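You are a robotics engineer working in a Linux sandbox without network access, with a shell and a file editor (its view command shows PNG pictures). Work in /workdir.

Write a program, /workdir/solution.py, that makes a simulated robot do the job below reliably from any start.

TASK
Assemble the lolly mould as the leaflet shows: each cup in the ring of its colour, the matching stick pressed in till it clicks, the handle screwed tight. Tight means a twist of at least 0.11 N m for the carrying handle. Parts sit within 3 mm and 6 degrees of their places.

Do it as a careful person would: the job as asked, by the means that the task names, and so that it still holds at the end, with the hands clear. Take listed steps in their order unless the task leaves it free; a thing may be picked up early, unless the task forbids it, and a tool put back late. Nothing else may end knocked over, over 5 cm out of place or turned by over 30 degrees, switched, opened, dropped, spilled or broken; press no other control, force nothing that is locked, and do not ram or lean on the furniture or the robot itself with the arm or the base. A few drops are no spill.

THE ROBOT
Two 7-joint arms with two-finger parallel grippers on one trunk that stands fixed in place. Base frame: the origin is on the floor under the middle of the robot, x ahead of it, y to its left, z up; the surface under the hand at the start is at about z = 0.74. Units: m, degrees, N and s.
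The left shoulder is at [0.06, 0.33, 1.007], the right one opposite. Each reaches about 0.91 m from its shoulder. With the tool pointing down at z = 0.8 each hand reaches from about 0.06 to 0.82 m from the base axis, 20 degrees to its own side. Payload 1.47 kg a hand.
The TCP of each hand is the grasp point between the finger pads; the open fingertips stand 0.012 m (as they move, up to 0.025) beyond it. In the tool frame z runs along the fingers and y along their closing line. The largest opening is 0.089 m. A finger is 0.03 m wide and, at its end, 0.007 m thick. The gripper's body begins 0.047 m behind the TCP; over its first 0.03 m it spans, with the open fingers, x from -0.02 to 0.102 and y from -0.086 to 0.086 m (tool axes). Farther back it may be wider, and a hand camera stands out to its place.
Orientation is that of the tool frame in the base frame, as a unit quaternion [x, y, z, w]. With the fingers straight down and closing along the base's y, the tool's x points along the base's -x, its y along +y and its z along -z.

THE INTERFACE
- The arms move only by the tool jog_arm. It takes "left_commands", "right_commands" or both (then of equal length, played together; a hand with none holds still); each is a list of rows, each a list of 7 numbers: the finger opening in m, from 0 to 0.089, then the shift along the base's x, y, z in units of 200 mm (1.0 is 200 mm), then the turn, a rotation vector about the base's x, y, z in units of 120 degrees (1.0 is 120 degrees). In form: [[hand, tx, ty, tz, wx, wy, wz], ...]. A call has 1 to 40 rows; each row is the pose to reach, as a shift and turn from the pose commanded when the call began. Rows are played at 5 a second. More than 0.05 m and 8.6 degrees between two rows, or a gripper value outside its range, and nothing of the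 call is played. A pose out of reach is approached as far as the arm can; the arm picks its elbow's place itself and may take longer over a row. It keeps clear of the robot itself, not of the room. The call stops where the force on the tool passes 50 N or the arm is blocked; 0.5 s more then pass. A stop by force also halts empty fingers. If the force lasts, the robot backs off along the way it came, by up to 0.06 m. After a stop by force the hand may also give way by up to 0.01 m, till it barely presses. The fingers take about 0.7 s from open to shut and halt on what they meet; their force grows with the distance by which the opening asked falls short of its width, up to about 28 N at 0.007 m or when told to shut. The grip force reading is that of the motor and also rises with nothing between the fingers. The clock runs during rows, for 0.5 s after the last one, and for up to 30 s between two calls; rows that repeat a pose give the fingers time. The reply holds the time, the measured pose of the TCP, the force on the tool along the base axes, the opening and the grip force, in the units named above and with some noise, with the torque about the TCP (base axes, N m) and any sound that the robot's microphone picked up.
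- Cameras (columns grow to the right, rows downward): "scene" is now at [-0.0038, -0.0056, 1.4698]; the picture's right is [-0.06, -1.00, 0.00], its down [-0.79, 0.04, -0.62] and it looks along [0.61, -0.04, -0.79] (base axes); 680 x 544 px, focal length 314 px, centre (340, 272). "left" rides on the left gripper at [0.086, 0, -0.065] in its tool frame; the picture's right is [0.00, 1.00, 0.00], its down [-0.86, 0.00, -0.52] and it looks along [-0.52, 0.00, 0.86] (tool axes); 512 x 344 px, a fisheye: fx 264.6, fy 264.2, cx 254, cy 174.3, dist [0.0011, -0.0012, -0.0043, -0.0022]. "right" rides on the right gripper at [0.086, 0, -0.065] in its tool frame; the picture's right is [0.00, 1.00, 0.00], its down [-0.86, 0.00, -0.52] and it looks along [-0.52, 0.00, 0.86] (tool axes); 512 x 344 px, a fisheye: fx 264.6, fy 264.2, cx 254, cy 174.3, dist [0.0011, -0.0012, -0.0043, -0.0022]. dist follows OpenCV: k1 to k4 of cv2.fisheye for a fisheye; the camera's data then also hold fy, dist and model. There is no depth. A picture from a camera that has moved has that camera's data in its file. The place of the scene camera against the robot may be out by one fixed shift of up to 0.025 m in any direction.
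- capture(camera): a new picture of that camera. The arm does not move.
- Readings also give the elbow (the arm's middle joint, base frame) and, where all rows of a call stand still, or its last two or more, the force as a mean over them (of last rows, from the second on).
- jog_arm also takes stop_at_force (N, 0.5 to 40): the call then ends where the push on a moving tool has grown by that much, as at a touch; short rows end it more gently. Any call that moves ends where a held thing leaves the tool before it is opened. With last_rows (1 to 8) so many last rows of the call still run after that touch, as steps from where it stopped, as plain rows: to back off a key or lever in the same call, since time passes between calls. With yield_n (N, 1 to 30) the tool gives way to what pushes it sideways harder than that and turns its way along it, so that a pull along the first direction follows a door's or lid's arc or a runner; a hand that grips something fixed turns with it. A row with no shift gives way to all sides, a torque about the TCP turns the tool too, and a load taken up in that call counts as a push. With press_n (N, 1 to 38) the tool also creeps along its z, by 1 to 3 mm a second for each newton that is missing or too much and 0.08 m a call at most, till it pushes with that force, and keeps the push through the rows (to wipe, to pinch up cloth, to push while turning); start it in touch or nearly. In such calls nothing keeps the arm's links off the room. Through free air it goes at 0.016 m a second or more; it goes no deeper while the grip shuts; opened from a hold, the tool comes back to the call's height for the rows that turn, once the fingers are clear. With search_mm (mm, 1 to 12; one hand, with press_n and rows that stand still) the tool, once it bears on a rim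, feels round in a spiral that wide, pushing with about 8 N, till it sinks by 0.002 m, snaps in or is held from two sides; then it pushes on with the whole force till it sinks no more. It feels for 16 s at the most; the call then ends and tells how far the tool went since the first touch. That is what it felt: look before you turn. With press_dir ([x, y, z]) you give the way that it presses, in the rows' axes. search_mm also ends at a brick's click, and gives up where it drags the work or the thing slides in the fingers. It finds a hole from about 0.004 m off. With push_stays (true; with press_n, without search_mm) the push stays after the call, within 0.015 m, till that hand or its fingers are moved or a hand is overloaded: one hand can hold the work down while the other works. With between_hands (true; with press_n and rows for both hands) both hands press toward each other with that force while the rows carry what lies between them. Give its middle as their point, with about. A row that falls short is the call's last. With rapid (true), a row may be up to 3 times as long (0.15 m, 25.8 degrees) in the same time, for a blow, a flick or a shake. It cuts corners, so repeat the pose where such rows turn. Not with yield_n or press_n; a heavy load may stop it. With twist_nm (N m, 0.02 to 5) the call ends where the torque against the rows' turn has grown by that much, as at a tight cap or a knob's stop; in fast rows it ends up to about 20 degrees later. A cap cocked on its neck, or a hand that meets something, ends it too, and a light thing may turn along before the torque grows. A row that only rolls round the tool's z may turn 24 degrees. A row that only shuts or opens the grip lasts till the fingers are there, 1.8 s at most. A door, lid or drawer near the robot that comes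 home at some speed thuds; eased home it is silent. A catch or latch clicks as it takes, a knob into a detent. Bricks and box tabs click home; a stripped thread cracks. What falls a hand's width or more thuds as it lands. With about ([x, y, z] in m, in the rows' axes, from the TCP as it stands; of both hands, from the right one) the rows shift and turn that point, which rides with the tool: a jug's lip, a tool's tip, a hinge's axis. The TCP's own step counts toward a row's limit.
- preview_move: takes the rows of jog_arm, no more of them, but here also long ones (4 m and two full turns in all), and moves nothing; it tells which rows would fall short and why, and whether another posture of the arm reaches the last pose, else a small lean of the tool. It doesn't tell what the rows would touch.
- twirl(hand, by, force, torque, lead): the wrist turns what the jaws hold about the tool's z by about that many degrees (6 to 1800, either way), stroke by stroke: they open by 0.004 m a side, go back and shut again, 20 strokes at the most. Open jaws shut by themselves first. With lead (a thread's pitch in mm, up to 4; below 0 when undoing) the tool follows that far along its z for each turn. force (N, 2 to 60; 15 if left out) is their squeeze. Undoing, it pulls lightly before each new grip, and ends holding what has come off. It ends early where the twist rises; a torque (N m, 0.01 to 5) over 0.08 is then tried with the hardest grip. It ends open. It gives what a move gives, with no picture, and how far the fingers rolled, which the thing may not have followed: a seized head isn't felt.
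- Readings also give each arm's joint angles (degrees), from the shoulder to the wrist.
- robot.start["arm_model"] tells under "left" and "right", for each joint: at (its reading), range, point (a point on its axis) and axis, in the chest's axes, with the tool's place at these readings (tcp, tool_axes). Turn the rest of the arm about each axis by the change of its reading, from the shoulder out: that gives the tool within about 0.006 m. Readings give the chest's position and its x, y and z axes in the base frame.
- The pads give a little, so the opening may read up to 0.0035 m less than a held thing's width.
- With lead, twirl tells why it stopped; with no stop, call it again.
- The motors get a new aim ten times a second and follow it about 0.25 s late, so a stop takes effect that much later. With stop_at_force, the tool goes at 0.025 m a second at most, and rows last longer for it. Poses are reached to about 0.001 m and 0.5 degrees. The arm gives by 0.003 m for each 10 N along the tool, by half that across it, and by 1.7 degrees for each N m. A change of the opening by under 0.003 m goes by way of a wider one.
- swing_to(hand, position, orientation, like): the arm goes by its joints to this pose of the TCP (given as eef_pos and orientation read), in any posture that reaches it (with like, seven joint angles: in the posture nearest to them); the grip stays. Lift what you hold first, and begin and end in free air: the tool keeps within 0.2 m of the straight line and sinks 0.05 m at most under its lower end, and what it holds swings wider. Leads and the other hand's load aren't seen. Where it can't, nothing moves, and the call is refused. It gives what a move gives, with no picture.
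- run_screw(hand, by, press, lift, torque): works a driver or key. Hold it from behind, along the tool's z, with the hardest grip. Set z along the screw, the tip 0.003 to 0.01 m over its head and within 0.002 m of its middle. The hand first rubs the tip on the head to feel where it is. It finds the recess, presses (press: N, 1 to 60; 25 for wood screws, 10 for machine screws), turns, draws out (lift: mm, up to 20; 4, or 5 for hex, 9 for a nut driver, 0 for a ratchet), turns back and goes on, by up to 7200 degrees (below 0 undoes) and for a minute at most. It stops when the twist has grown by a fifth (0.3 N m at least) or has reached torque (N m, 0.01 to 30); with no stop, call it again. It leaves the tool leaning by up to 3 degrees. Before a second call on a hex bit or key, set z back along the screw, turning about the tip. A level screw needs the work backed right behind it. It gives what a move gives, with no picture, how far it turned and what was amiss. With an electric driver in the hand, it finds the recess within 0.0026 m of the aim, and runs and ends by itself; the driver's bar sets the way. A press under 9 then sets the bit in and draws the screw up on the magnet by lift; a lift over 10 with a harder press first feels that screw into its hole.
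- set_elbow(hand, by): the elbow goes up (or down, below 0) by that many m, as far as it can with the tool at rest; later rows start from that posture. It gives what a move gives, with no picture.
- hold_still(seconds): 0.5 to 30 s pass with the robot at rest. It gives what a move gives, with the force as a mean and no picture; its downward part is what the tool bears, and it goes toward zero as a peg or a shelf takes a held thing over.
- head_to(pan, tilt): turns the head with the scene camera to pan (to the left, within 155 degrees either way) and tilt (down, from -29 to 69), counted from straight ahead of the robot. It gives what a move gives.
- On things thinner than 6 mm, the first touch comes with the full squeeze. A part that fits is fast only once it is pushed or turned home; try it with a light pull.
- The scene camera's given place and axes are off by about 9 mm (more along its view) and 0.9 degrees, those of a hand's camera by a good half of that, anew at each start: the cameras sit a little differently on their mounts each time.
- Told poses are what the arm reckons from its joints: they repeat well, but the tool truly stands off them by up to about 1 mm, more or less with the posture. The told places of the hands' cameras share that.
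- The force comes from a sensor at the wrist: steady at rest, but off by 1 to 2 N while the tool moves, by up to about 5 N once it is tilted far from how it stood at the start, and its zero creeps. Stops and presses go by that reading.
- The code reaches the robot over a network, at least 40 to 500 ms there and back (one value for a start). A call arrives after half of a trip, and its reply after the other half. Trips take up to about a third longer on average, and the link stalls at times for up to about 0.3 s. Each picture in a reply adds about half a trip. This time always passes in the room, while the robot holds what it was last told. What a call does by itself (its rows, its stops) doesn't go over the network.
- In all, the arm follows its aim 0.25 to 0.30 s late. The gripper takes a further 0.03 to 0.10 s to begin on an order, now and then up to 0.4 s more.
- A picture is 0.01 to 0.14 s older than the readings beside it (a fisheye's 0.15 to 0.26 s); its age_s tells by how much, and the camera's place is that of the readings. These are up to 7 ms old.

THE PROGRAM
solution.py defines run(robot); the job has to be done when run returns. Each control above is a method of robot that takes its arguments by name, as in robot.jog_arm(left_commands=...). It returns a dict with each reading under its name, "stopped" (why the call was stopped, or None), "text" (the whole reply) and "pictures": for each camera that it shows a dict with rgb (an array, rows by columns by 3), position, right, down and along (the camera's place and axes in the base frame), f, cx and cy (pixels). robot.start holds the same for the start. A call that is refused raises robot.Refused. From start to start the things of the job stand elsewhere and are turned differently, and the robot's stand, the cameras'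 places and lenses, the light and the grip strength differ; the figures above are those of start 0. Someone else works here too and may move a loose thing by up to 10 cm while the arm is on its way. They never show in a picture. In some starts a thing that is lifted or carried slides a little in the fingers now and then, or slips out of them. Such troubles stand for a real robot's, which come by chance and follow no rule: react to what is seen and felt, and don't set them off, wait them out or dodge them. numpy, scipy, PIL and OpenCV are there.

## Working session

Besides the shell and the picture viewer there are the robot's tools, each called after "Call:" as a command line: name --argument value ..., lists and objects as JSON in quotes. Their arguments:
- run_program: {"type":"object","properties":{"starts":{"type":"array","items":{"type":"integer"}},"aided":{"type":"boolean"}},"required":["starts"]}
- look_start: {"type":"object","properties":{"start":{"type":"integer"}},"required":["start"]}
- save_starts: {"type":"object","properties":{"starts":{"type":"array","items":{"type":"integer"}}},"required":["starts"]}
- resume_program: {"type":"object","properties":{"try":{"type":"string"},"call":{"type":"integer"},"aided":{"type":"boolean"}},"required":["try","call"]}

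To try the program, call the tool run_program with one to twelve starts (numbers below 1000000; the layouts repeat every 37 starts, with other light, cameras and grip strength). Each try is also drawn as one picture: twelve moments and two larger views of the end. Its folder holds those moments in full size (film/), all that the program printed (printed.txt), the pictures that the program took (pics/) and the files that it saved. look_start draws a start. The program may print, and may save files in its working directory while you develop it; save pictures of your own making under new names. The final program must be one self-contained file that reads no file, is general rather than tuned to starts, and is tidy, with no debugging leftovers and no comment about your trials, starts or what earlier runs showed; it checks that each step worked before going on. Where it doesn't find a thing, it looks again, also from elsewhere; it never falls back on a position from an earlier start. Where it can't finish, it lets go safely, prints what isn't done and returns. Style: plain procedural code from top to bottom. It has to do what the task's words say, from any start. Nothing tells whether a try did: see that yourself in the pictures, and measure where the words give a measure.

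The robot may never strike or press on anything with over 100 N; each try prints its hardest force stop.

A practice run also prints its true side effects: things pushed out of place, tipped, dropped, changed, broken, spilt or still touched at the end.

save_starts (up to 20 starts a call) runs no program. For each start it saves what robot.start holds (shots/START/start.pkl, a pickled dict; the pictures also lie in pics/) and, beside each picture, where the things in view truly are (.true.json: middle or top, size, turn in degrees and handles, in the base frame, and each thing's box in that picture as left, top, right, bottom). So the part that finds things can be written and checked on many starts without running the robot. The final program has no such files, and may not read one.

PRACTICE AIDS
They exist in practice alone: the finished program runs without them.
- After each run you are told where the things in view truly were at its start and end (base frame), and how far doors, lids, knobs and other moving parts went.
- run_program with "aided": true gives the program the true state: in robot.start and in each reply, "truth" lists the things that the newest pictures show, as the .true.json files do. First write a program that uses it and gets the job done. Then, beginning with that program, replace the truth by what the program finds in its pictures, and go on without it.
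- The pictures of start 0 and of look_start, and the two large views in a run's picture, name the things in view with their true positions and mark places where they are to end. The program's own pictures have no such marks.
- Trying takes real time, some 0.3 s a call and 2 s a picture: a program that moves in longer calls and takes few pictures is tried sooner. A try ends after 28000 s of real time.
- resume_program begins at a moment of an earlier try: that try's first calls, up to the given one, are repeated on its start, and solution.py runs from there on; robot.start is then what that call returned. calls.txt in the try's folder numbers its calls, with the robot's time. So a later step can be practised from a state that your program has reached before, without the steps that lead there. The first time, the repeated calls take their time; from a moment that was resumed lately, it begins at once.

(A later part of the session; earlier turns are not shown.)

```bash
cd /workdir; cat src/a_head.py src/b_vision.py
```

```text
"""Assemble the lolly mould: cups into their rings, sticks into their cups, handle onto its stud.

Units are metres, degrees and newtons in the robot's base frame. A thing's pose is a pair
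(origin, axes); the third column of the axes is the thing's own upward axis.
"""
import collections
import functools

import cv2
import numpy as np
from scipy import ndimage
from scipy.spatial import ConvexHull
from scipy.spatial.transform import Rotation

HANDS = ("left", "right")
COLOURS = ("red", "orange", "yellow", "green", "blue", "purple")  # clockwise round the stand
UP = np.array([0.0, 0.0, 1.0])

SHOULDER = {"left": np.array([0.06, 0.33, 1.007]), "right": np.array([0.06, -0.33, 1.007])}
WRIST_BACK = 0.247  # from the TCP to the wrist's bend, along the tool
WRIST_ASIDE = 0.076
LONGEST_STRETCH = 0.64
NEAREST_WRIST = 0.17
UPPER_ARM = 0.298
FOREARM = 0.351
FOREARM_DIP = 12.75  # between the forearm's axis and the line from elbow to wrist
EASY_POSTURE = [0, -15, 0, 118, 0, 77, 0]
WIDEST_TURN = 135
STEEPEST_LEAN = 56
WIDE_OPEN = 0.089
BODY_BOXES = (((0.02, -0.025, -0.1), (0.102, 0.025, -0.047)),
              ((-0.04, -0.055, -0.13), (0.04, 0.055, -0.077)),
              ((-0.07, -0.05, -0.25), (0.05, 0.05, -0.13)))
TRAVEL_Z = 1.0  # a part that hangs from the hand clears everything
HOVER_Z = 0.9  # the fingers clear everything

# Hue, half-width of the hue band and least saturation of each plastic after white balance.
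PAINT = {"red": (-1, 12, 0.42), "orange": (22, 10, 0.58), "yellow": (49, 11, 0.50),
         "green": (130, 35, 0.28), "blue": (220, 22, 0.32), "purple": (275, 26, 0.28)}

# Each hand's camera surveys the table from these (x, y, lean); the right hand keeps to the right.
SURVEY = ((0.48, 0.33, 25), (0.48, 0.11, 25), (0.7, 0.11, 30), (0.7, 0.33, 30))
WIDER_SURVEY = ((0.6, 0.6, 30), (0.35, 0.6, 10), (0.35, 0.33, 5), (0.35, 0.11, 5), (0.4, -0.15, 15), (0.6, -0.15, 30))
HANDS_APART = 0.44
WORK_SPACE = ((0.3, -0.56, 0.744), (0.98, 0.52, 0.888))
WHOLE_TABLE = ((0.14, -0.8, 0.744), (1.06, 0.8, 0.82))
VOXEL = 0.004
FOUND = 0.4  # least likeness of a part that counts as seen
STILL_THERE = 0.33  # the same for a part that is expected at that place
STAND_FOUND = 0.25  # least support of the stand
LOOSE_PLAY = (0.01, 0.01, 0.01, 10, 10, 10)

TABLE_Z = 0.74
BOARD_Z = 0.748
BOARD_HALF = (0.16, 0.37)
BOARD = ((0.16, 0.37), (-0.16, 0.37), (-0.16, -0.37), (0.16, -0.37))

# The parts are turned shapes. A profile lists (radius, height) corners anticlockwise.
STAND_RADIUS = 0.085
RING_CIRCLE = 0.060
CUP_SEAT = 0.008
RING_TOP = 0.063
HUB_TOP = 0.068
STUD_TOP = 0.077
UPPER_RING = ((0.0177, 0.0582), (0.0234, 0.0582), (0.0234, RING_TOP), (0.0177, RING_TOP))
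LOWER_RING = ((0.0148, CUP_SEAT), (0.0204, CUP_SEAT), (0.0204, 0.0118), (0.0148, 0.0118))
CUP_HEIGHT = 0.08
CUP = ((0, 0), (0.0129, 0), (0.0177, CUP_HEIGHT), (0, CUP_HEIGHT))
MOUTH_RADIUS = 0.0162
BLADE = ((0, -0.051), (0.0026, -0.05), (0.0026, 0), (0, 0))
BLOCK_HEIGHT = 0.062
CAP = ((0, 0.005), (0.0208, 0.005), (0.0208, 0.009), (0, 0.009))
GRIP = ((0, 0.009), (0.0077, 0.009), (0.0077, 0.0438), (0.0068, 0.0474), (0.0039, 0.0502), (0, 0.051))
ROD = ((0, 0), (0.007, 0), (0.007, 0.088), (0, 0.088))
KNOB = ((0, 0.088), (0.012, 0.088), (0.0148, 0.091), (0.0148, 0.105), (0.012, 0.108), (0, 0.108))

# Heights over the stand's foot: of a part's origin when it is home, and when it is about to enter.
HOME = {"cup": CUP_SEAT, "stick": 0.083, "handle": 0.073}
ENTRY = {"cup": RING_TOP, "stick": CUP_SEAT + CUP_HEIGHT, "handle": STUD_TOP}

# Gripping: the height on a thing that fingertips reach down to while it stands, the heights on it
# that can be gripped while it lies, and the tilt at which it lies.
TIPS = {"cup": 0.058, "stick": 0.012, "handle": 0.083, "stand": 0.07}
HOLDS = {"cup": (0.068, 0.045, 0.02), "stick": (0.041, 0.03), "handle": (0.102, 0.06, 0.025)}
LYING_TILT = {"cup": 86.6, "stick": 71, "handle": 85}
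ROOM_TO_GRASP = 0.016
ROOM_TO_LET_GO = 0.009

# Heights and radii of the discs that stand in for a part as an obstacle.
DISCS = {"cup": [(height, 0.013 + height / 16) for height in (0.008, 0.026, 0.044, 0.062, 0.08)],
         "stick": [(-0.048, 0.005), (-0.03, 0.005), (0.009, 0.021), (0.035, 0.008), (0.051, 0.008)],
         "handle": [(height, 0.008) for height in np.arange(0.004, 0.09, 0.012)] + [(0.094, 0.015), (0.108, 0.015)]}

CUPS = [colour + " cup" for colour in COLOURS]
STICKS = [colour + " stick" for colour in COLOURS]
MOST_SETBACKS = 12
TIGHT = 0.22  # N m, twice what the task asks


class Setback(Exception):
    """A step went otherwise than planned; the robot surveys the table again and plans anew."""


class Misfit(Setback):
    """The part in the hand didn't go in; nothing else has changed."""


# ---------------------------------------------------------------- geometry

def unit(vector):
    return vector / np.linalg.norm(vector)


def spin(vector):
    """Rotation matrix for a rotation vector in radians."""
    return Rotation.from_rotvec(vector).as_matrix()


def heading(angle):
    """Level unit vector that points `angle` degrees to the left of straight ahead."""
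    return np.array([np.cos(np.radians(angle)), np.sin(np.radians(angle)), 0.0])


def bearing(vector):
    return np.degrees(np.arctan2(vector[1], vector[0]))


def wrap(angle):
    return (angle + 180) % 360 - 180


def angle_between(a, b):
    return np.degrees(np.arccos(np.clip(np.dot(unit(a), unit(b)), -1, 1)))


def axes_along(axis):
    """Some right-handed axes whose third one is `axis`."""
    axis = unit(np.asarray(axis, float))
    first = unit(np.cross([0, 1.0, 0] if abs(axis[2]) > 0.7 else UP, axis))
    return np.column_stack([first, np.cross(axis, first), axis])


def compose(outer, inner):
    return outer[0] + outer[1] @ inner[0], outer[1] @ inner[1]


def relative(outer, pose):
    """`pose` as seen from the frame `outer`."""
    return outer[1].T @ (pose[0] - outer[0]), outer[1].T @ pose[1]


def along(pose, height):
    """The point `height` up a thing's own axis."""
    return pose[0] + height * pose[1][:, 2]


def ramp(value, low, high):
    return np.clip((value - low) / (high - low), 0, 1)


def ring_offset(colour):
    return RING_CIRCLE * heading(-60 * COLOURS.index(colour))


def kind_of(name):
    return name.split()[-1]


def pieces(name):
    """The turned pieces of a thing, each as (look, offset, profile)."""
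    if name == "stand":
        return [(colour, ring_offset(colour), ring)
                for colour in COLOURS for ring in (UPPER_RING, LOWER_RING)]
    if name == "board":
        return [("white", np.zeros(3), BOARD)]
    if name == "handle":
        return [("black", np.zeros(3), KNOB), ("steel", np.zeros(3), ROD)]
    colour, kind = name.split()
    return [(colour, np.zeros(3), profile) for profile in ([CUP] if kind == "cup" else [CAP, GRIP])]


def bare_pieces(name):
    """The same for a part that stands in nothing, so that a stick shows its blade."""
    return pieces(name) + [(name.split()[0], np.zeros(3), BLADE)] * (kind_of(name) == "stick")


def width_at(name, height):
    """The width of a part between finger pads that are centred at this height on it."""
    if name == "stand":
        return 0.008
    if kind_of(name) == "cup":
        return 2 * np.interp(height + 0.01, (0, CUP_HEIGHT), (CUP[1][0], CUP[2][0]))
    if kind_of(name) == "stick":
        return 2 * GRIP[1][0]
    return 2 * (KNOB[2][0] if height > 0.08 else ROD[1][0])


def box_points(low, high, spacing):
    """A lattice that fills a box, as an array with one dimension for each of x, y and z."""
    ticks = [np.linspace(a, b, round((b - a) / spacing) + 1) for a, b in zip(low, high)]
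    return np.stack(np.meshgrid(*ticks, indexing="ij"), axis=-1)


def tip_reach(gap):
    """How far the fingertips stand beyond the TCP; they swing forward as they shut."""
    return np.sqrt(0.055 ** 2 - (gap / 2 - 0.009) ** 2) - 0.03


def finger_boxes(gap):
    """Boxes round both fingers and their links, in the tool's frame."""
    inner, tip = gap / 2, tip_reach(gap)
    boxes = [((-0.015, inner, tip - 0.014), (0.015, inner + 0.008, tip)),
             ((-0.015, inner, tip - 0.038), (0.015, inner + 0.013, tip - 0.014)),
             ((-0.019, inner, tip - 0.054), (0.019, inner + 0.024, tip - 0.038)),
             ((-0.019, inner - 0.012, tip - 0.085), (0.019, inner + 0.041, tip - 0.054))]
    return boxes + [((a[0], -b[1], a[2]), (b[0], -a[1], b[2])) for a, b in boxes]


# ---------------------------------------------------------------- pictures

def colour_cast(rgb):
    """The camera's tint, taken from the whitest things in its picture."""
    pixels = rgb.reshape(-1, 3).astype(np.float32)
    weakest = pixels.min(axis=1)
    unclipped = pixels.max(axis=1) < 254
    chosen = unclipped & (weakest >= np.percentile(weakest[unclipped], 90))
    white = np.median(pixels[chosen], axis=0)
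    return white / white.max()


def look_maps(rgb):
    """For each look, how much each pixel of a white-balanced picture has it, from 0 to 1."""
    hue, saturation, value = cv2.split(cv2.cvtColor(cv2.GaussianBlur(rgb, (0, 0), 0.6),
                                                    cv2.COLOR_RGB2HSV))
    maps = {}
    for colour, (middle, width, least) in PAINT.items():
        maps[colour] = (ramp(abs(wrap(hue - middle)), width + 3, width - 3)
                        * ramp(saturation, least - 0.1, least + 0.1)
                        * ramp(saturation * value, 0.05, 0.11))
    maps["black"] = ramp(value, 0.56, 0.40) * ramp(saturation * value, 0.13, 0.07)
    maps["white"] = ramp(saturation, 0.22, 0.12) * ramp(value, 0.4, 0.55)
    maps["wood"] = ramp(saturation, 0.12, 0.22) * ramp(abs(hue - 32), 16, 10)
    return maps


def make_view(picture, camera, fingers):
    """A picture with its look maps.

    `camera` holds that camera's tint and mounting error, `fingers` the points of the hand's fingers.
    """
    rgb = picture["rgb"].astype(np.float32) / camera["cast"]
    rgb = (rgb / np.percentile(rgb.max(axis=2), 85)).astype(np.float32)
    told = np.column_stack([picture["right"], picture["down"], picture["along"]])
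    return masked({"rgb": rgb, "maps": look_maps(rgb), "camera": camera, "fingers": fingers,
                   "told": (np.array(picture["position"], float), told),
                   "focal": np.array([picture["f"], picture["fy"]]),
                   "centre": np.array([picture["cx"], picture["cy"]]),
                   "dist": np.array(picture["dist"], float)})


def eye(view):
    """The camera's pose, corrected for its mounting error."""
    error = view["camera"]["error"]
    return compose(view["told"], (error[:3], spin(error[3:])))


def project(view, points):
    """Pixels of points in a fisheye picture, and which of them are in open view."""
    origin, axes = eye(view)
    local = (points - origin) @ axes
    side = np.hypot(local[..., 0], local[..., 1]) + 1e-9
    off_axis = np.arctan2(side, local[..., 2])
    square = np.minimum(off_axis, 1.3) ** 2
    k1, k2, k3, k4 = view["dist"]
    bent = off_axis * (1 + square * (k1 + square * (k2 + square * (k3 + square * k4))))
    pixels = view["centre"] + view["focal"] * local[..., :2] * (bent / side)[..., None]
    rows, columns = view["open"].shape
    seen = view["open"][np.clip(pixels[..., 1], 0, rows - 1).astype(int),
                        np.clip(pixels[..., 0], 0, columns - 1).astype(int)]
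    return pixels, (seen > 0) & (off_axis < 1.04)


def masked(view, lumps=()):
    """The view without its border, the fingers and these lumps of points."""
    view = {**view, "open": np.pad(np.ones(np.subtract(view["rgb"].shape[:2], 8), np.uint8), 4)}
    for points in (*view["fingers"], *lumps):
        hull = cv2.convexHull(project(view, points)[0].round().astype(np.int32))
        cv2.fillConvexPoly(view["open"], hull, 0)
        cv2.polylines(view["open"], [hull], True, 0, 5)
    return view


def bulk(name, pose):
    """A part as lumps of points."""
    circle = np.array([heading(turn) for turn in range(0, 360, 20)])
    return [pose[0] + np.vstack([(radius + 0.001) * circle + height * UP for radius, height in profile]) @ pose[1].T
            for *_, profile in bare_pieces(name)]


def sample(image, pixels):
    """Interpolated values of an image at a two-dimensional array of pixels."""
    return cv2.remap(image, pixels.astype(np.float32), None, cv2.INTER_LINEAR,
                     borderMode=cv2.BORDER_REPLICATE)


# ---------------------------------------------------------------- fitting shapes to edges

def outline(profile, viewpoint, spacing):
    """Points on the silhouette of a turned shape and their outward normals, in its own frame."""
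    corners = np.array(profile, float)
    sides = np.roll(corners, -1, axis=0) - corners
    facing = np.column_stack([sides[:, 1], -sides[:, 0]]) / np.hypot(*sides.T)[:, None]
    points, normals = [], []
    for i, (radius, height) in enumerate(corners):
        before, after = facing[i - 1], facing[i]
        if radius > 0 and before[0] * after[1] > before[1] * after[0]:
            turn = np.linspace(0, 2 * np.pi, int(2 * np.pi * radius / spacing) + 6, endpoint=False)
            outward = np.column_stack([np.cos(turn), np.sin(turn), 0 * turn])
            rim = radius * outward + height * UP
            first, second = (n[0] * outward + n[1] * UP for n in (before, after))
            seen = [((viewpoint - rim) * n).sum(axis=1)[:, None] for n in (first, second)]
            on_edge = (seen[0] * seen[1] < 0)[:, 0]
            points.append(rim[on_edge])
            normals.append((abs(seen[1]) * first + abs(seen[0]) * second)[on_edge])
        if abs(after[0]) < 0.1 or radius + corners[(i + 1) % len(corners), 0] == 0:
            continue
        cosine = ((radius + sides[i, 0] / sides[i, 1] * (viewpoint[2] - height))
                  / (np.hypot(*viewpoint[:2]) + 1e-9))
        if abs(cosine) < 1:
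            count = int(np.hypot(*sides[i]) / spacing) + 1
            line = corners[i] + sides[i] * ((np.arange(count) + 0.5) / count)[:, None]
            for sign in (-1, 1):
                outward = heading(bearing(viewpoint) + sign * np.degrees(np.arccos(cosine)))
                points.append(line[:, :1] * outward + line[:, 1:] * UP)
                normals.append(np.tile(after[0] * outward + after[1] * UP, (count, 1)))
    normals = np.vstack(normals)
    return np.vstack(points), normals / np.linalg.norm(normals, axis=1)[:, None]


def edge_offsets(view, look, pixels, directions, reach):
    """How many pixels out the nearest edge of that look lies, and how clear it is (0 to 1)."""
    steps = np.arange(-reach - 3, reach + 3.01, 0.5)
    lines = pixels[:, None] + directions[:, None] * steps[:, None]
    slope = -ndimage.gaussian_filter1d(sample(view["rgb"], lines), 1.2, axis=1, order=1)
    change = np.linalg.norm(slope, axis=2)
    middle = slice(6, -6)
    if look == "steel":
        wood, white = (sample(view["maps"][backdrop], lines) for backdrop in ("wood", "white"))
        beyond = np.maximum(wood[:, 10:-2] - wood[:, 2:-10], np.minimum(white[:, 9:-3], white[:, 12:]))
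        clear = ramp(change[:, middle], 0.006, 0.03) * beyond.clip(0.3)
    elif look == "mouth":  # the inside of a cup is darker than its rim
        light = np.log(sample(view["rgb"], lines).sum(axis=2) + 0.05)
        clear = ramp(light[:, 9:-3] - light[:, 3:-9], 0.05, 0.4)
    else:
        have = sample(view["maps"][look], lines)
        clear = np.maximum(have[:, 2:-10], have[:, 4:-8]) - np.minimum(have[:, 8:-4], have[:, 10:-2])
    peak = (change[:, middle] >= change[:, 5:-7]) & (change[:, middle] > change[:, 7:-5])
    merit = peak * clear * np.sqrt(change[:, middle]) / (1 + (steps[middle] / reach) ** 2)
    best = merit.argmax(axis=1)
    row = np.arange(len(best))
    low, top, high = (change[row, best + 6 + k] for k in (-1, 0, 1))
    offsets = steps[best + 6] + 0.25 * (high - low) / np.maximum(2 * top - low - high, 1e-6)
    found = merit[row, best] > 0
    return np.where(found, offsets, 0), found * ramp(clear[row, best], 0.15, 0.6)


def board_outline(viewpoint):
    """Points on the silhouette of the board and their outward normals, in its own frame."""
    points, normals = [], []
    for corner, following in zip(BOARD, BOARD[1:] + BOARD[:1]):
        line = np.linspace((*corner, 0), (*following, 0), 60)[2:-2]
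        outward = np.cross(unit(line[1] - line[0]), UP)
        points.append(line + (TABLE_Z - BOARD_Z) * UP * ((viewpoint - line[0]) @ outward > 0))
        normals.append(np.tile(outward, (len(line), 1)))
    return np.vstack(points), np.vstack(normals)


def mouth(viewpoint, spacing):
    """The near half of a cup's inner rim and its outward normals, in the cup's frame."""
    outward = np.array([heading(turn) for turn in np.arange(0, 360, np.degrees(spacing / MOUTH_RADIUS))])
    rim = MOUTH_RADIUS * outward + CUP_HEIGHT * UP
    near = ((viewpoint - rim) * outward).sum(axis=1) > 0
    return rim[near], outward[near]


def silhouettes(shape, pose, view):
    """The edges of each piece of a thing in a picture, without those that another piece overlaps.

    Each entry holds the look, points, normals, pixels and the pixels' shift per metre along the normals.
    """
    origin, axes = pose
    viewpoint = axes.T @ (eye(view)[0] - origin)
    spacing = 2.5 * np.linalg.norm(viewpoint - 0.05 * UP) / view["focal"][0]
    found, covers = [], {}
    for piece, (look, offset, profile) in enumerate(shape):
        edges = {look: board_outline(viewpoint) if profile is BOARD else outline(profile, viewpoint - offset, spacing)}
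        if profile is CUP and unit(viewpoint - offset - CUP_HEIGHT * UP)[2] > 0.3:
            edges["mouth"] = mouth(viewpoint - offset, spacing)
        for edge, (points, normals) in edges.items():
            points, normals = origin + (points + offset) @ axes.T, normals @ axes.T
            pixels, seen = project(view, points)
            if profile is CUP and axes[2, 2] > 0.9:
                seen &= points[:, 2] > BOARD_Z + 0.022  # the foot of a standing cup mirrors the ground
            if edge == look and profile[0][0] == 0 and len(shape) > 1:
                covers[piece] = ConvexHull(pixels, qhull_options="QJ").equations
            shift = (project(view, points + 1e-4 * normals)[0] - pixels) / 1e-4
            found.append((piece, seen, edge, points, normals, pixels, shift))
    for piece, seen, _, _, _, pixels, _ in found:
        for sides in (covers[other] for other in covers if other != piece):
            seen &= (pixels @ sides[:, :2].T + sides[:, 2]).max(axis=1) > 1.5
    return [(edge, *(column[seen] for column in columns)) for _, seen, edge, *columns in found if seen.any()]


def match(shape, pose, view, reach):
    """A thing's outline against one picture: points, normals, pixels per metre, offsets, clarity."""
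    found = [(np.zeros((0, 3)), np.zeros((0, 3)), np.zeros(0), np.zeros(0), np.zeros(0))]
    for look, points, normals, pixels, shift in silhouettes(shape, pose, view):
        scale = np.linalg.norm(shift, axis=1)
        found.append((points, normals, scale,
                      *edge_offsets(view, look, pixels, shift / scale[:, None], reach)))
    return [np.concatenate(column) for column in zip(*found)]


def support(shape, pose, views, slack=1):
    """The share of a thing's outline that the pictures bear out, to about `slack` pixels."""
    matches = [match(shape, pose, view, 2 * slack) for view in views]
    good = sum((clear * ramp(abs(offsets) / slack, 1.6, 0.8)).sum() for *_, offsets, clear in matches)
    return good / (10 + sum(len(found[0]) for found in matches))


def fill(shape, pose, views):
    """The share of a part's inside that shows its look."""
    shown = [np.zeros(1)]
    for view in views:
        for look, _, _, pixels, _ in silhouettes(shape, pose, view):
            if look in view["maps"]:
                inward = pixels + np.array([0.2, 0.5, 0.8])[:, None, None] * (pixels.mean(axis=0) - pixels)
                shown.append(sample(view["maps"][look], inward).ravel())
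    return np.concatenate(shown).mean()


def likeness(shape, pose, views):
    return support(shape, pose, views) * ramp(fill(shape, pose, views), 0.3, 0.75)


def fit(shape, pose, views, play, frame=np.eye(3), reaches=(8, 6, 4, 3, 2, 2), calibrate=False):
    """Move a thing's pose until its outline lies on the pictures' edges.

    `play` tells how far the given pose may be out: along the axes `frame` (m) and about them
    (degrees). With `calibrate` the cameras' mounting errors are fitted as well.
    """
    cameras = list({id(v["camera"]): v["camera"] for v in views}.values()) if calibrate else []
    mounting = [0.004] * 3 + [0.008] * 3
    stiffness = np.r_[play[:3], np.radians(play[3:]), 0.03, mounting * len(cameras)] ** -2.0
    pivot = along(pose, 0.04)
    first = relative((pivot, np.eye(3)), pose)
    state = np.concatenate([np.zeros(7)] + [camera["error"] for camera in cameras])
    for reach in reaches:
        rows, offsets, clear = [], [], []
        for view in views:
            points, normals, scale, offset, clarity = match(shape, pose, view, reach)
            row = np.zeros((len(points), len(state)))
            row[:, :3] = normals @ frame
            row[:, 3:6] = np.cross(points - pivot - frame @ state[:3], normals) @ frame
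            origin, axes = eye(view)
            for k, camera in enumerate(cameras):
                if view["camera"] is camera:
                    row[:, 7 + 6 * k:10 + 6 * k] = -normals @ axes
                    row[:, 10 + 6 * k:13 + 6 * k] = -np.cross(points - origin, normals) @ axes
            row *= scale[:, None]
            row[:, 6] = 1  # blur makes all edges seem a little farther out or in
            rows.append(row)
            offsets.append(offset - state[6])
            clear.append(clarity * 40 / (40 + len(points)))  # errors along one outline go together
        rows, offsets, clear = np.vstack(rows), np.concatenate(offsets), np.concatenate(clear)
        step = np.zeros(len(state))
        for tolerance in np.geomspace(reach, max(0.6, reach / 5), 4):
            weights = clear / (1 + ((offsets - rows @ step) / tolerance) ** 2) ** 2
            weighted = rows.T * weights
            step = np.linalg.solve(weighted @ rows + np.diag(stiffness),
                                   weighted @ offsets - stiffness * state)
        state += step
        pose = compose((pivot + frame @ state[:3], spin(frame @ state[3:6])), first)
        for k, camera in enumerate(cameras):
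            camera["error"] = state[7 + 6 * k:13 + 6 * k].copy()
    return pose
```

```bash
cd /workdir; cat src/c_find.py src/d_motion.py
```

```text
# ---------------------------------------------------------------- finding things

def carve(views, low, high):
    """A lattice over a box and, for each look, the share of views that show it at each point."""
    lattice = box_points(low, high, VOXEL).astype(np.float32)
    points = lattice.reshape(len(lattice), -1, 3)
    looks = (*COLOURS, "black")
    shares = {look: np.zeros(points.shape[:2], np.float32) for look in looks}
    count = np.zeros(points.shape[:2], np.float32)
    for view in views:
        pixels, seen = project(view, points)
        count += seen
        for look in looks:
            shares[look] += seen * sample(view["maps"][look], pixels)
    return lattice, {look: (share / np.maximum(count + 0.3, 2.3)).reshape(lattice.shape[:3])
                     for look, share in shares.items()}


def find_board(views):
    """The pose of the white board: the rectangle of its size that holds the most white."""
    points = box_points((0.15, -0.75, BOARD_Z), (1.1, 0.75, BOARD_Z), VOXEL)[:, :, 0]
    white, count = np.zeros((2, *points.shape[:2]), np.float32)
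    for view in views:
        pixels, seen = project(view, points)
        white += seen * (sample(view["maps"]["white"], pixels) - sample(view["maps"]["wood"], pixels))
        count += seen
    offsets = box_points((-0.24, -0.44, 0), (0.24, 0.44, 0), VOXEL)[:, :, 0]
    best = (-np.inf, None)
    for turn in np.arange(-12, 12.1, 0.75):
        axes = spin(np.radians(turn) * UP)
        inset = (BOARD_HALF - abs(offsets @ axes)[..., :2]).min(axis=2)
        border = np.sign(inset) * (abs(inset) < 0.025)
        score = cv2.filter2D(white / (count + 0.3), -1, border, borderType=cv2.BORDER_CONSTANT)
        if score.max() > best[0]:
            best = (score.max(), (points.reshape(-1, 3)[score.argmax()], axes))
    return best[1]


def find_stand(volume):
    """A rough pose of the stand: where six rings of the right colours lie round a circle."""
    lattice, shares = volume
    radius = np.linalg.norm(box_points((-0.032, -0.032, 0), (0.032, 0.032, 0), VOXEL)[:, :, 0], axis=2)
    band = abs(radius - 0.02) < 0.005
    ring = band / band.sum() - 0.7 * ~band / (~band).sum()
    levels = [abs(lattice[0, 0, :, 2] - BOARD_Z - z) < 0.008 for z in (CUP_SEAT - 0.002, RING_TOP - 0.006)]
    heat = {colour: np.sqrt(sum(cv2.filter2D(shares[colour][:, :, level].max(axis=2), -1, ring).clip(0)
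                                for level in levels)) for colour in COLOURS}
    best = (-np.inf, None)
    for turn in range(0, 360, 5):
        axes = spin(np.radians(turn) * UP)
        score = sum(ndimage.shift(heat[colour], -(axes @ ring_offset(colour))[:2] / VOXEL, order=1)
                    for colour in COLOURS)
        if score.max() > best[0]:
            place = lattice[:, :, 0].reshape(-1, 3)[score.argmax()]
            best = (score.max(), (np.r_[place[:2], BOARD_Z], axes))
    return best[1]


def peaks(volume, look, count):
    """The middles of the biggest lumps of a look."""
    lattice, shares = volume
    lumps = ndimage.gaussian_filter(shares[look] ** 3, 0.011 / VOXEL)
    tops = np.argwhere((lumps == ndimage.maximum_filter(lumps, 9)) & (lumps > 0.04))
    tops = tops[np.argsort(-lumps[tuple(tops.T)])[:count]]
    return lattice[tuple(tops.T)].astype(float)


def mould(name):
    """Points in and just round a part, with weights that reward filling it and no more."""
    points = box_points((-0.03, -0.03, -0.011), (0.03, 0.03, 0.091), 0.006).reshape(-1, 3)
    depth = np.full(len(points), -np.inf)
    for _, _, profile in pieces(name):
        half = 1000 * np.array(profile[1:-1], np.float32)
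        whole = np.vstack([half, half[::-1] * np.float32([-1, 1])])
        depth = np.maximum(depth, [cv2.pointPolygonTest(whole, (np.hypot(x, y), z), True)
                                   for x, y, z in 1000 * points])
    inside, around = depth > 0, (depth < -3) & (depth > -8)
    weights = inside / inside.sum() - 0.7 * around / around.sum()
    return points[inside | around], weights[inside | around]


def lump_poses(name, volume, peak):
    """The poses in which a part best fills the lump at a peak: upright, and either way round."""
    lattice, shares = volume
    points, weights = mould(name)
    middle = np.average(points[:, 2], weights=weights.clip(0)) * UP
    places = peak + box_points((-0.014, -0.014, -0.021), (0.014, 0.014, 0.014), 0.007).reshape(-1, 3)
    slopes = (0.06, 1) if kind_of(name) == "cup" else (-0.36, 0.36, 1)
    directions = [UP, -UP] + [heading(turn) + slope * UP for slope in slopes for turn in range(0, 360, 15)]
    rated = []
    for axes in map(axes_along, directions):
        cells = ((places[:, None] + (points - middle) @ axes.T - lattice[0, 0, 0]) / VOXEL).round()
        cells = cells.astype(int).clip(0, np.array(lattice.shape[:3]) - 1)
        scores = shares[name.split()[0]][cells[..., 0], cells[..., 1], cells[..., 2]] ** 2 @ weights
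        rated.append((scores.max(), (places[scores.argmax()] - axes @ middle, axes)))
    others = [pose for _, pose in sorted(rated[1:], key=lambda entry: -entry[0])]
    turned = next(pose for pose in others if pose[1][:, 2] @ others[0][1][:, 2] < 0)
    return [rated[0][1], others[0], turned]


def handle_poses(views, knob):
    """The poses in which the handle's rod best meets edges, given the middle of its knob."""
    directions = [UP]
    if knob[2] < BOARD_Z + 0.08:
        directions += [-UP] + [heading(turn) + 0.09 * UP for turn in range(0, 360, 5)]
    poses = [(knob - 0.098 * unit(direction), axes_along(direction)) for direction in directions]
    return sorted(poses, key=lambda pose: -support(pieces("handle"), pose, views, slack=3))[:4]


def inset(board, point):
    """How far inside the board's edge a point lies."""
    return (BOARD_HALF - abs(board[1].T @ (point - board[0]))[:2]).min()


def ground(board, point):
    return BOARD_Z if inset(board, point) > -0.004 else TABLE_Z


def lowest(name, pose):
    """The height of a part's lowest point."""
    slant = np.hypot(*pose[1][:2, 2])
    return min(along(pose, height)[2] - radius * slant
               for *_, profile in bare_pieces(name) for radius, height in profile)


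def is_upright(pose):
    return angle_between(pose[1][:, 2], UP) < 8


def at_rest(name, pose, board):
    """The nearest pose in which a part rests on the ground or, an upright stick, in the block."""
    if is_upright(pose):
        pose = (along(pose, 0.05) - 0.05 * UP, np.eye(3))
        if kind_of(name) == "stick":
            return np.r_[pose[0][:2], BOARD_Z + BLOCK_HEIGHT], pose[1]
    return pose[0] + (ground(board, along(pose, 0.02)) - lowest(name, pose)) * UP, pose[1]


def settle(name, pose, views, board):
    """A part's pose near a rough one, resting if the pictures allow that, and its likeness."""
    shape = pieces(name)
    loose = fit(shape, pose, views, LOOSE_PLAY)
    resting = fit(shape, at_rest(name, pose, board), views, resting_play(pose))
    return max((resting, likeness(shape, resting, views)), (loose, 0.8 * likeness(shape, loose, views)),
               key=lambda entry: entry[1])


def nearest_views(views, point):
    near = [view for view in views if project(view, point)[1]]
    return sorted(near, key=lambda view: np.linalg.norm(eye(view)[0] - point))[:5]


def find_part(name, views, volume, board, taken=()):
    """The best-supported pose of a cup, a stick or the handle, and its likeness."""
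    found = []
    for peak in peaks(volume, pieces(name)[0][0], 6):
        near = nearest_views(views, peak)
        if len(near) > 1 and all(np.linalg.norm(peak - point) > 0.03 for point in taken):
            poses = handle_poses(near, peak) if name == "handle" else lump_poses(name, volume, peak)
            found += [(*settle(name, pose, near, board), near) for pose in poses]
    if not found:
        return None, 0
    pose, _, near = max(found, key=lambda entry: entry[1])
    return settle(name, fit(pieces(name), pose, near, LOOSE_PLAY), near, board)


def resting_play(pose):
    """How far a resting thing's pose can be out: little in height, and hardly in tilt if it stands."""
    if abs(pose[1][2, 2]) > 0.99:
        return 0.01, 0.01, 0.0004, 0.3, 0.3, 10
    return 0.01, 0.01, 0.002, 2, 2, 10


# ---------------------------------------------------------------- moving the hands
# A stance is (x, y, z, swing, lean): the TCP, the bearing of the hand's camera side, and how far
# the fingers point that way instead of straight down. The closing line is always level.

def tool_pose(stance):
    out, lean = heading(stance[3]), np.radians(stance[4])
    x = np.cos(lean) * out + np.sin(lean) * UP
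    z = np.sin(lean) * out - np.cos(lean) * UP
    return np.array(stance[:3], float), np.column_stack([x, np.cross(z, x), z])


def hand_pose(job, hand):
    readings = job["readings"]
    return (np.array(readings[hand + "_eef_pos"], float),
            Rotation.from_quat(readings[hand + "_orientation"]).as_matrix())


def outward(hand, point):
    """Bearing of a point from that hand's shoulder; the last joint is mid-range at this swing."""
    return bearing(point[:3] - SHOULDER[hand])


def hand_stance(job, hand):
    point, axes = hand_pose(job, hand)
    joints = job["readings"][hand + "_joint angles"]
    roll = joints[6] + joints[4] * np.cos(np.radians(joints[5]))
    near = outward(hand, point) + roll * np.sign(SHOULDER[hand][1])
    swing = near + wrap(bearing(axes[:, 1]) + 90 - near)
    return np.r_[point, swing, np.degrees(np.arctan2(axes[2, 0], -axes[2, 2]))]


def at_height(stance, z):
    return np.r_[stance[:2], z, stance[3:]]


def raised(stance, by):
    return at_height(stance, stance[2] + by)


def arm_strain(hand, stance):
    """How awkward a stance is for the arm: 0 if easy, infinite if out of reach.

    The arm must be neither stretched nor folded up, and its wrist must stay bent the usual way,
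    since it locks where the tool comes into line with the forearm.
    """
    point, axes = tool_pose(stance)
    tool = axes[:, 2]
    wrist = point - WRIST_BACK * tool - SHOULDER[hand]
    ahead = heading(bearing(wrist))
    wrist = wrist - WRIST_ASIDE * unit(ahead - (ahead @ tool) * tool)
    stretch = np.linalg.norm(wrist)
    turn = abs(stance[3] - outward(hand, point))
    if (stretch > LONGEST_STRETCH or np.hypot(*wrist[:2]) < NEAREST_WRIST
            or turn > WIDEST_TURN + 5 or abs(stance[4]) > STEEPEST_LEAN):
        return np.inf
    at_wrist = np.arccos((FOREARM ** 2 + stretch ** 2 - UPPER_ARM ** 2) / (2 * FOREARM * stretch))
    slope = np.arcsin(wrist[2] / stretch) - at_wrist - np.radians(FOREARM_DIP)
    ahead = heading(bearing(wrist))
    bend = angle_between(tool, np.cos(slope) * ahead + np.sin(slope) * UP)
    twist = abs(bearing([tool @ (np.sin(slope) * ahead - np.cos(slope) * UP), tool @ np.cross(UP, ahead)]))
    if bend < 10 or twist > 135:
        return np.inf
    return (ramp(stretch, LONGEST_STRETCH - 0.03, LONGEST_STRETCH) + 2 * ramp(bend, 30, 10)
            + 2 * ramp(twist, 70, 135) + (turn / WIDEST_TURN) ** 4)


def strain(hand, stance, top=TRAVEL_Z):
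    """The arm's strain at a stance and on the way straight down to it from the height `top`."""
    return max(arm_strain(hand, stance), arm_strain(hand, at_height(stance, top)))


def drawn_in(hand, stance):
    """The stance, moved toward the middle of the arm's range till it is within easy reach."""
    middle = SHOULDER[hand][:2] + 0.45 * heading(outward(hand, stance))[:2]
    choices = [np.r_[stance[:2] + share * (middle - stance[:2]), stance[2:]] for share in np.linspace(0, 1, 21)]
    return next((choice for choice in choices if arm_strain(hand, choice) < 2), choices[-1])


def vantage(hand, point, turn, lean, z):
    """A stance at height z from which the hand's camera sees the point."""
    swing = outward(hand, point) + turn
    back = (z + 0.08 - point[2]) * np.tan(np.radians(lean - 36)) + 0.086 * np.cos(np.radians(lean))
    return drawn_in(hand, np.r_[(point - back * heading(swing))[:2], z, swing, lean])


def call(job, control, **arguments):
    """Use one of the robot's controls, keep its readings and see that the load is still held."""
    reply = control(**arguments)
    job["readings"].update(reply)
    load = job["load"]
    if load and reply[load["hand"] + "_finger_gap"] < 0.4 * grip_width(load):
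        job["load"] = None
        raise Setback(f"the {load['name']} slipped out of the fingers")
    return reply


def rows_to(job, hand, stances):
    point, axes = hand_pose(job, hand)
    return [[job["opening"][hand], *(goal[0] - point) / 0.2,
             *Rotation.from_matrix(goal[1] @ axes.T).as_rotvec(degrees=True) / 120]
            for goal in map(tool_pose, stances)]


def path(start, stops, step, turn=7.8):
    """Stances, one for each row, along straight lines from `start` through the stops."""
    stances = []
    for stop in stops:
        change = stop - start
        count = int(max(np.linalg.norm(change[:3]) / step, np.hypot(*change[3:]) / turn) + 0.999)
        stances += [start + change * (k + 1) / count for k in range(count)]
        start = stop
    return stances


def move(job, routes, step=0.04, rest=0, **limits):
    """Take hands through their stops. Returns the last reply, with the texts of all calls."""
    paths = {hand: path(hand_stance(job, hand), stops, step) or stops[-1:] for hand, stops in routes.items()}
    length = max(map(len, paths.values())) + rest
    paths = {hand: way + way[-1:] * (length - len(way)) for hand, way in paths.items()}
    text = ""
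    for rows in np.array_split(range(length), 1 + length // 22):
        commands = {hand + "_commands": rows_to(job, hand, [way[k] for k in rows])
                    for hand, way in paths.items()}
        reply = call(job, job["robot"].jog_arm, **commands, **limits)
        text += reply["text"]
        if reply["stopped"] or any(misses(job, hand, way[rows[-1]]) for hand, way in paths.items()):
            break
    return {**reply, "text": text}


def misses(job, hand, stance):
    point, axes = relative(tool_pose(stance), hand_pose(job, hand))
    return np.linalg.norm(point) > 0.012 or Rotation.from_matrix(axes).magnitude() > np.radians(4)


def go(job, hand, stops, rest=3):
    """Move through free air and come to rest, as pictures lag behind the readings."""
    reply = move(job, {hand: stops}, rest=rest)
    if reply["stopped"] or misses(job, hand, stops[-1]):
        raise Setback(f"the {hand} hand didn't get there: {reply['stopped'] or 'out of reach'}")


def feel_down(job, hand, stance, step=0.005, force=5):
    """Go to a stance unless something is in the way. Returns the height left, and the reply."""
    reply = move(job, {hand: [stance]}, step=step, rest=1, stop_at_force=force)
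    return hand_pose(job, hand)[0][2] - stance[2], reply


def set_fingers(job, hand, opening):
    """Open or shut the fingers where they are, and return the gap that they reach."""
    job["opening"][hand] = opening
    reply = call(job, job["robot"].jog_arm, **{hand + "_commands": [[opening] + [0] * 6] * 2})
    return reply[hand + "_finger_gap"]


def way_up(hand, stance):
    """The stops from a stance up to the travelling height; a stretched arm draws back as it rises."""
    top = at_height(stance, max(stance[2], TRAVEL_Z))
    if arm_strain(hand, top) < np.inf or arm_strain(hand, drawn_in(hand, top)) == np.inf:
        return [top]
    return [at_height(stance, max(stance[2], HOVER_Z)), drawn_in(hand, top)]


def over_the_top(hand, start, stance):
    """The stops that lead from one stance to another by way of the travelling height."""
    return way_up(hand, start) + way_up(hand, stance)[::-1] + [stance]


def parked(hand):
    point = np.array([0.33, 0.6 * np.sign(SHOULDER[hand][1]), 1.05])
    return np.r_[point, outward(hand, point), 0]


def park(job, hand):
    """Take a hand to its own side, and unwind the arm there if its wrist has flipped."""
    stance = parked(hand)
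    if misses(job, hand, stance):
        move(job, {hand: over_the_top(hand, hand_stance(job, hand), stance)})
    if misses(job, hand, stance) or is_wound_up(job, hand):
        call(job, job["robot"].swing_to, hand=hand, position=list(stance[:3]), like=EASY_POSTURE,
             orientation=list(Rotation.from_matrix(tool_pose(stance)[1]).as_quat()))


def is_wound_up(job, hand):
    joints = job["readings"][hand + "_joint angles"]
    return abs(joints[2]) > 100 or abs(joints[4]) > 140 or joints[5] < 0


def take_turn(job, hand):
    """Clear the way for one hand."""
    park(job, HANDS[1 - HANDS.index(hand)])
    if is_wound_up(job, hand):
        park(job, hand)


def travel(job, hand, stance):
    go(job, hand, over_the_top(hand, hand_stance(job, hand), stance))


def can_visit(job, hand, stances):
    """Whether the arm, from its present posture, can go down to each of the stances in turn."""
    start = hand_stance(job, hand)
    stops = [stop for pair in zip([start, *stances], stances) for stop in over_the_top(hand, *pair)]
    rows = rows_to(job, hand, path(start, stops, step=0.4, turn=40))
    reply = job["robot"].preview_move(**{hand + "_commands": rows})
    return "every row is in reach" in reply
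```

```bash
cd /workdir; cat src/e_plan.py
```

```text
# ---------------------------------------------------------------- planning
# Obstacles are upright columns (x, y, radius, top), as the hand always comes straight down.
# A plan holds a part's name, the hand, the stance of the grasp, the height on the part that is
# gripped, the part's pose in the hand, the goal and the stance there.

def home_pose(name, stand):
    """Where a part is put: a cup into its ring, a stick into its cup, the handle onto its stud."""
    offset = np.zeros(3) if name == "handle" else ring_offset(name.split()[0])
    return compose(stand, (offset + HOME[kind_of(name)] * UP, np.eye(3)))


def columns(name, pose):
    if name == "stand":
        (x, y, z), rings = pose[0], [pose[0] + pose[1] @ ring_offset(colour) for colour in COLOURS]
        return ([(x, y, STAND_RADIUS, z + CUP_SEAT), (x, y, 0.04, z + RING_TOP), (x, y, 0.012, z + HUB_TOP)]
                + [(*ring[:2], 0.0234, ring[2] + RING_TOP) for ring in rings])
    slant = np.hypot(*pose[1][:2, 2])
    return [(*along(pose, height)[:2], radius, along(pose, height)[2] + radius * slant)
            for height, radius in DISCS[kind_of(name)]]


def fixture_columns(board, sticks):
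    """The drying block under the sticks that stand in it, and the leaflet leaning behind the board."""
    block = [(*(pose[0] + ahead * board[1][:, 0])[:2], 0.042, pose[0][2])
             for pose in sticks if is_upright(pose) for ahead in (0, 0.05)]
    leaflet = [(*(board[0] + board[1] @ (0.225 + behind, aside, 0))[:2], 0.02, TABLE_Z + 0.04 + 2 * behind)
               for behind in np.arange(0, 0.11, 0.025) for aside in np.arange(0.04, 0.46, 0.025)]
    return block + leaflet


def obstacles(job, without):
    return np.array(job["fixtures"] + [column for name, pose in job["things"].items()
                                       if name not in without for column in columns(name, pose)])


@functools.cache
def hand_points(gap):
    return np.vstack([box_points(*box, 0.008).reshape(-1, 3) for box in finger_boxes(gap)]
                     + [box_points(*box, 0.018).reshape(-1, 3) for box in BODY_BOXES])


def clearance(stance, gap, blockers):
    """The least distance between the hand and the columns; height counts fourfold."""
    origin, axes = tool_pose(stance)
    points = origin + hand_points(round(gap, 3)) @ axes.T
    headroom = points[hand_points(round(gap, 3))[:, 2] < -0.04, 2].min() - BOARD_Z
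    near = blockers[np.hypot(*(blockers[:, :2] - origin[:2]).T) - blockers[:, 2] < 0.16]
    points = points[points[:, 2] < near[:, 3].max(initial=0) + 0.01]
    aside = np.hypot(points[:, :1] - near[:, 0], points[:, 1:2] - near[:, 1]) - near[:, 2]
    return np.maximum(aside, 4 * (points[:, 2:] - near[:, 3])).min(initial=headroom)


def stance_cost(hand, stance, gap, blockers, top=TRAVEL_Z):
    cost = strain(hand, stance, top) + abs(stance[4]) / 100 + (stance[4] / 55) ** 2
    if cost < np.inf:
        room = clearance(stance, gap, blockers)
        cost += 4 * ramp(room, 0.016, 0.002) ** 2 if room > 0.002 else np.inf
    return cost


def tip_drop(gap, lean):
    """How far the lowest corner of a finger lies under the TCP."""
    return tip_reach(gap) * np.cos(np.radians(lean)) + 0.015 * abs(np.sin(np.radians(lean)))


def lowest_tcp(job, point, gap, lean):
    """The least height of the TCP at which the fingers stay off the table and the board."""
    floor = BOARD_Z if inset(job["board"], point) > -0.04 else TABLE_Z
    return floor + 0.002 + tip_drop(gap, lean)


def swings(hand, point):
    return outward(hand, point) + np.arange(-WIDEST_TURN, WIDEST_TURN + 1, 15)


def stands_on_end(pose):
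    return abs(pose[1][2, 2]) > 0.99


def grasp_stance(job, name, pose, hold, swing, lean):
    """The stance near this swing that has the TCP at `hold` on a thing and closes across its axis."""
    point = along(pose, hold)
    point[2] = max(point[2], lowest_tcp(job, point, width_at(name, hold), lean))
    if not stands_on_end(pose):
        swing += wrap(2 * (bearing(pose[1][:, 2]) - swing)) / 2
    return np.r_[point, swing, lean]


def grasp_choices(name, pose, hand):
    """Ways to grasp a thing, each as (extra cost, hold, swing, lean)."""
    if stands_on_end(pose):
        tips = TIPS[kind_of(name)]
        top = tips if pose[1][2, 2] > 0 else 0.02
        return [(0, top + pose[1][2, 2] * tip_drop(width_at(name, tips + 0.02), lean), swing, lean)
                for swing in swings(hand, pose[0]) for lean in (0, 12, 24, 36, 48)]
    out = outward(hand, pose[0])
    return [(rank, hold, out + wrap(bearing(pose[1][:, 2]) + flip - out), lean)
            for rank, hold in enumerate(HOLDS[kind_of(name)]) for flip in (0, 180) for lean in range(-45, 56, 5)]


def grasps(job, name, pose):
    """Plans, as yet without a goal, for each grasp of a thing that has room and is within reach."""
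    if job["load"]:
        return [{**job["load"], "cost": 0, "grasp": hand_stance(job, job["load"]["hand"])}]
    blockers, found = obstacles(job, [name]), []
    top = TRAVEL_Z if abs(pose[1][2, 2]) > 0.5 else HOVER_Z
    for hand in HANDS:
        for cost, hold, swing, lean in grasp_choices(name, pose, hand):
            grasp = grasp_stance(job, name, pose, hold, swing, lean)
            cost += stance_cost(hand, grasp, width_at(name, hold) + ROOM_TO_GRASP, blockers, top)
            if cost < np.inf:
                found.append({"cost": cost, "name": name, "hand": hand, "grasp": grasp, "hold": hold,
                              "held": relative(tool_pose(grasp), pose), "misfits": 0})
    return found


def place_stance(job, plan, goal, swing):
    """The stance at which the held part is at a goal: (point, tilt toward the camera's side)."""
    (point, tilt), axis = goal, plan["held"][1][:, 2]
    lean = wrap(np.degrees(np.arctan2(axis[0], -axis[2])) - tilt)
    carried = compose(tool_pose((0, 0, 0, swing, lean)), plan["held"])
    if tilt == 0:
        return np.r_[point - carried[0], swing, lean]
    z = max(point[2] - lowest(plan["name"], carried), lowest_tcp(job, point, grip_width(plan), lean))
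    return np.r_[(point - along(carried, 0.04))[:2], z, swing, lean]


def grip_width(plan):
    return width_at(plan["name"], plan["hold"])


def place_cost(job, plan, stance, blockers):
    if stance[2] < lowest_tcp(job, stance[:3], grip_width(plan), stance[4]) - 0.002:
        return np.inf
    return stance_cost(plan["hand"], stance, grip_width(plan) + ROOM_TO_LET_GO, blockers)


def places(job, plan, goals, blockers):
    """The few cheapest ways to set the held part down at one of the goals."""
    found = []
    for goal in goals:
        for swing in swings(plan["hand"], goal[0]):
            stance = place_stance(job, plan, goal, swing)
            cost = place_cost(job, plan, stance, blockers)
            if goal[1] != 0:  # a lying part is easiest to stand up with its top toward the robot
                top = compose(tool_pose(stance), plan["held"])[1][:, 2]
                cost += 6 * ramp(abs(wrap(bearing(top) - 180)), 30, 120)
            if cost < np.inf:
                found.append((cost, stance, goal))
    return sorted(found, key=lambda entry: entry[0])[:3]


def plans(job, name, pose, goals):
    """Ways to bring a part from a pose to one of the goals."""
    blockers, best, found = obstacles(job, [name]), {}, []
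    for plan in grasps(job, name, pose):
        key = (plan["hand"], plan["hold"], *plan["held"][1][:, 2].round(1))
        if key not in best:
            best[key] = places(job, plan, goals, blockers)
        found += [{**plan, "cost": plan["cost"] + cost + abs(place[3] - plan["grasp"][3]) / 400,
                   "place": place, "goal": goal} for cost, place, goal in best[key]]
    return found


def free_spots(job, name, radius):
    """A few level spots with room round them, within easy reach and well apart."""
    points = box_points((0.34, -0.3, 0), (0.64, 0.3, 0), 0.02).reshape(-1, 3)
    blockers = obstacles(job, [name])
    room = (np.hypot(points[:, :1] - blockers[:, 0], points[:, 1:2] - blockers[:, 1]) - blockers[:, 2]).min(axis=1)
    level = np.array([abs(inset(job["board"], point)) > radius + 0.012
                      and inset(job["board"], point) > -0.14 for point in points])
    merit = np.minimum(room, 0.12) - 0.15 * np.hypot(points[:, 0] - 0.48, points[:, 1])
    spots = []
    for k in np.argsort(-merit):
        if level[k] and room[k] > radius + 0.025 and all(np.hypot(*(points[k] - s)[:2]) > 0.09 for s in spots):
            spots.append(points[k] + ground(job["board"], points[k]) * UP)
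    return spots[:5]


def plans_home(job, name, pose):
    goal = (home_pose(name, job["things"]["stand"])[0], 0)
    return [{**plan, "cost": plan["cost"] + 3.5 * plan["misfits"], "home": True}
            for plan in plans(job, name, pose, [goal])]


def plans_aside(job, name):
    """Ways to stand a part up where it can be taken home from, or else to lay it down handier."""
    pose, tilt = job["things"][name], LYING_TILT[kind_of(name)]
    spots = [] if kind_of(name) == "stick" else free_spots(job, name, 0.015)
    standing = [(spot, 0) for spot in spots if plans_home({**job, "load": None}, name, (spot, np.eye(3)))]
    lying = [(spot, sign * tilt) for spot in free_spots(job, name, 0.05) for sign in (-1, 1)]
    return [{**plan, "cost": plan["cost"] + detour, "home": False}
            for detour, goals in ((5, standing), (14, lying)) for plan in plans(job, name, pose, goals)]


def first_workable(job, found):
    """The cheapest of these plans that the arm can follow, or None."""
    refused = []
    for plan in sorted(found, key=lambda plan: plan["cost"] + job["setbacks"][plan["name"]]):
        course = np.r_[100 * HANDS.index(plan["hand"]), plan["grasp"][3:], plan["place"][3:], 500 * plan["grasp"][:2]]
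        if len(refused) < 25 and all(abs(course - other).max() > 12 for other in refused):
            take_turn(job, plan["hand"])
            if can_visit(job, plan["hand"], [plan["grasp"], plan["place"]]):
                return plan
            refused.append(course)
    return None


def choose_plan(job, names):
    """A plan for one of these parts: straight home if that is easy, else by way of a better place."""
    found = [plan for name in names for plan in plans_home(job, name, job["things"][name])]
    return (first_workable(job, [plan for plan in found if plan["cost"] < 6])
            or first_workable(job, found + [plan for name in names for plan in plans_aside(job, name)]))


def screwing_strain(hand, stand_point):
    """The arm's strain as it comes down upright over the handle on a stand at this point."""
    over = np.r_[stand_point[:2], stand_point[2] + 0.23, outward(hand, stand_point), 0]
    return arm_strain(hand, over)


def stand_spot(job):
    """The nearest spot to which the stand can be moved so that it stands firm and within reach."""
    start = np.r_[job["things"]["stand"][0][:2], BOARD_Z]
    blockers = obstacles(job, ["stand", *job["done"]])

    def room(point):
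        return (np.hypot(*(blockers[:, :2] - point[:2]).T) - blockers[:, 2]).min() - STAND_RADIUS

    for shift in sorted(box_points((-0.16, -0.16, 0), (0.16, 0.16, 0), 0.01).reshape(-1, 3), key=np.linalg.norm):
        spot, spare = start + shift, 0.012 if shift.any() else 0
        firm = not -STAND_RADIUS - spare < inset(job["board"], spot) < 0.045 + 2 * spare
        near = any(screwing_strain(hand, spot + spare * heading(outward(hand, spot))) < np.inf for hand in HANDS)
        if firm and near and all(room(start + share * shift) >= min(room(start), 0.008)
                                 for share in (0.25, 0.5, 0.75, 1)):
            return np.r_[spot[:2], ground(job["board"], spot)]
    return None
```

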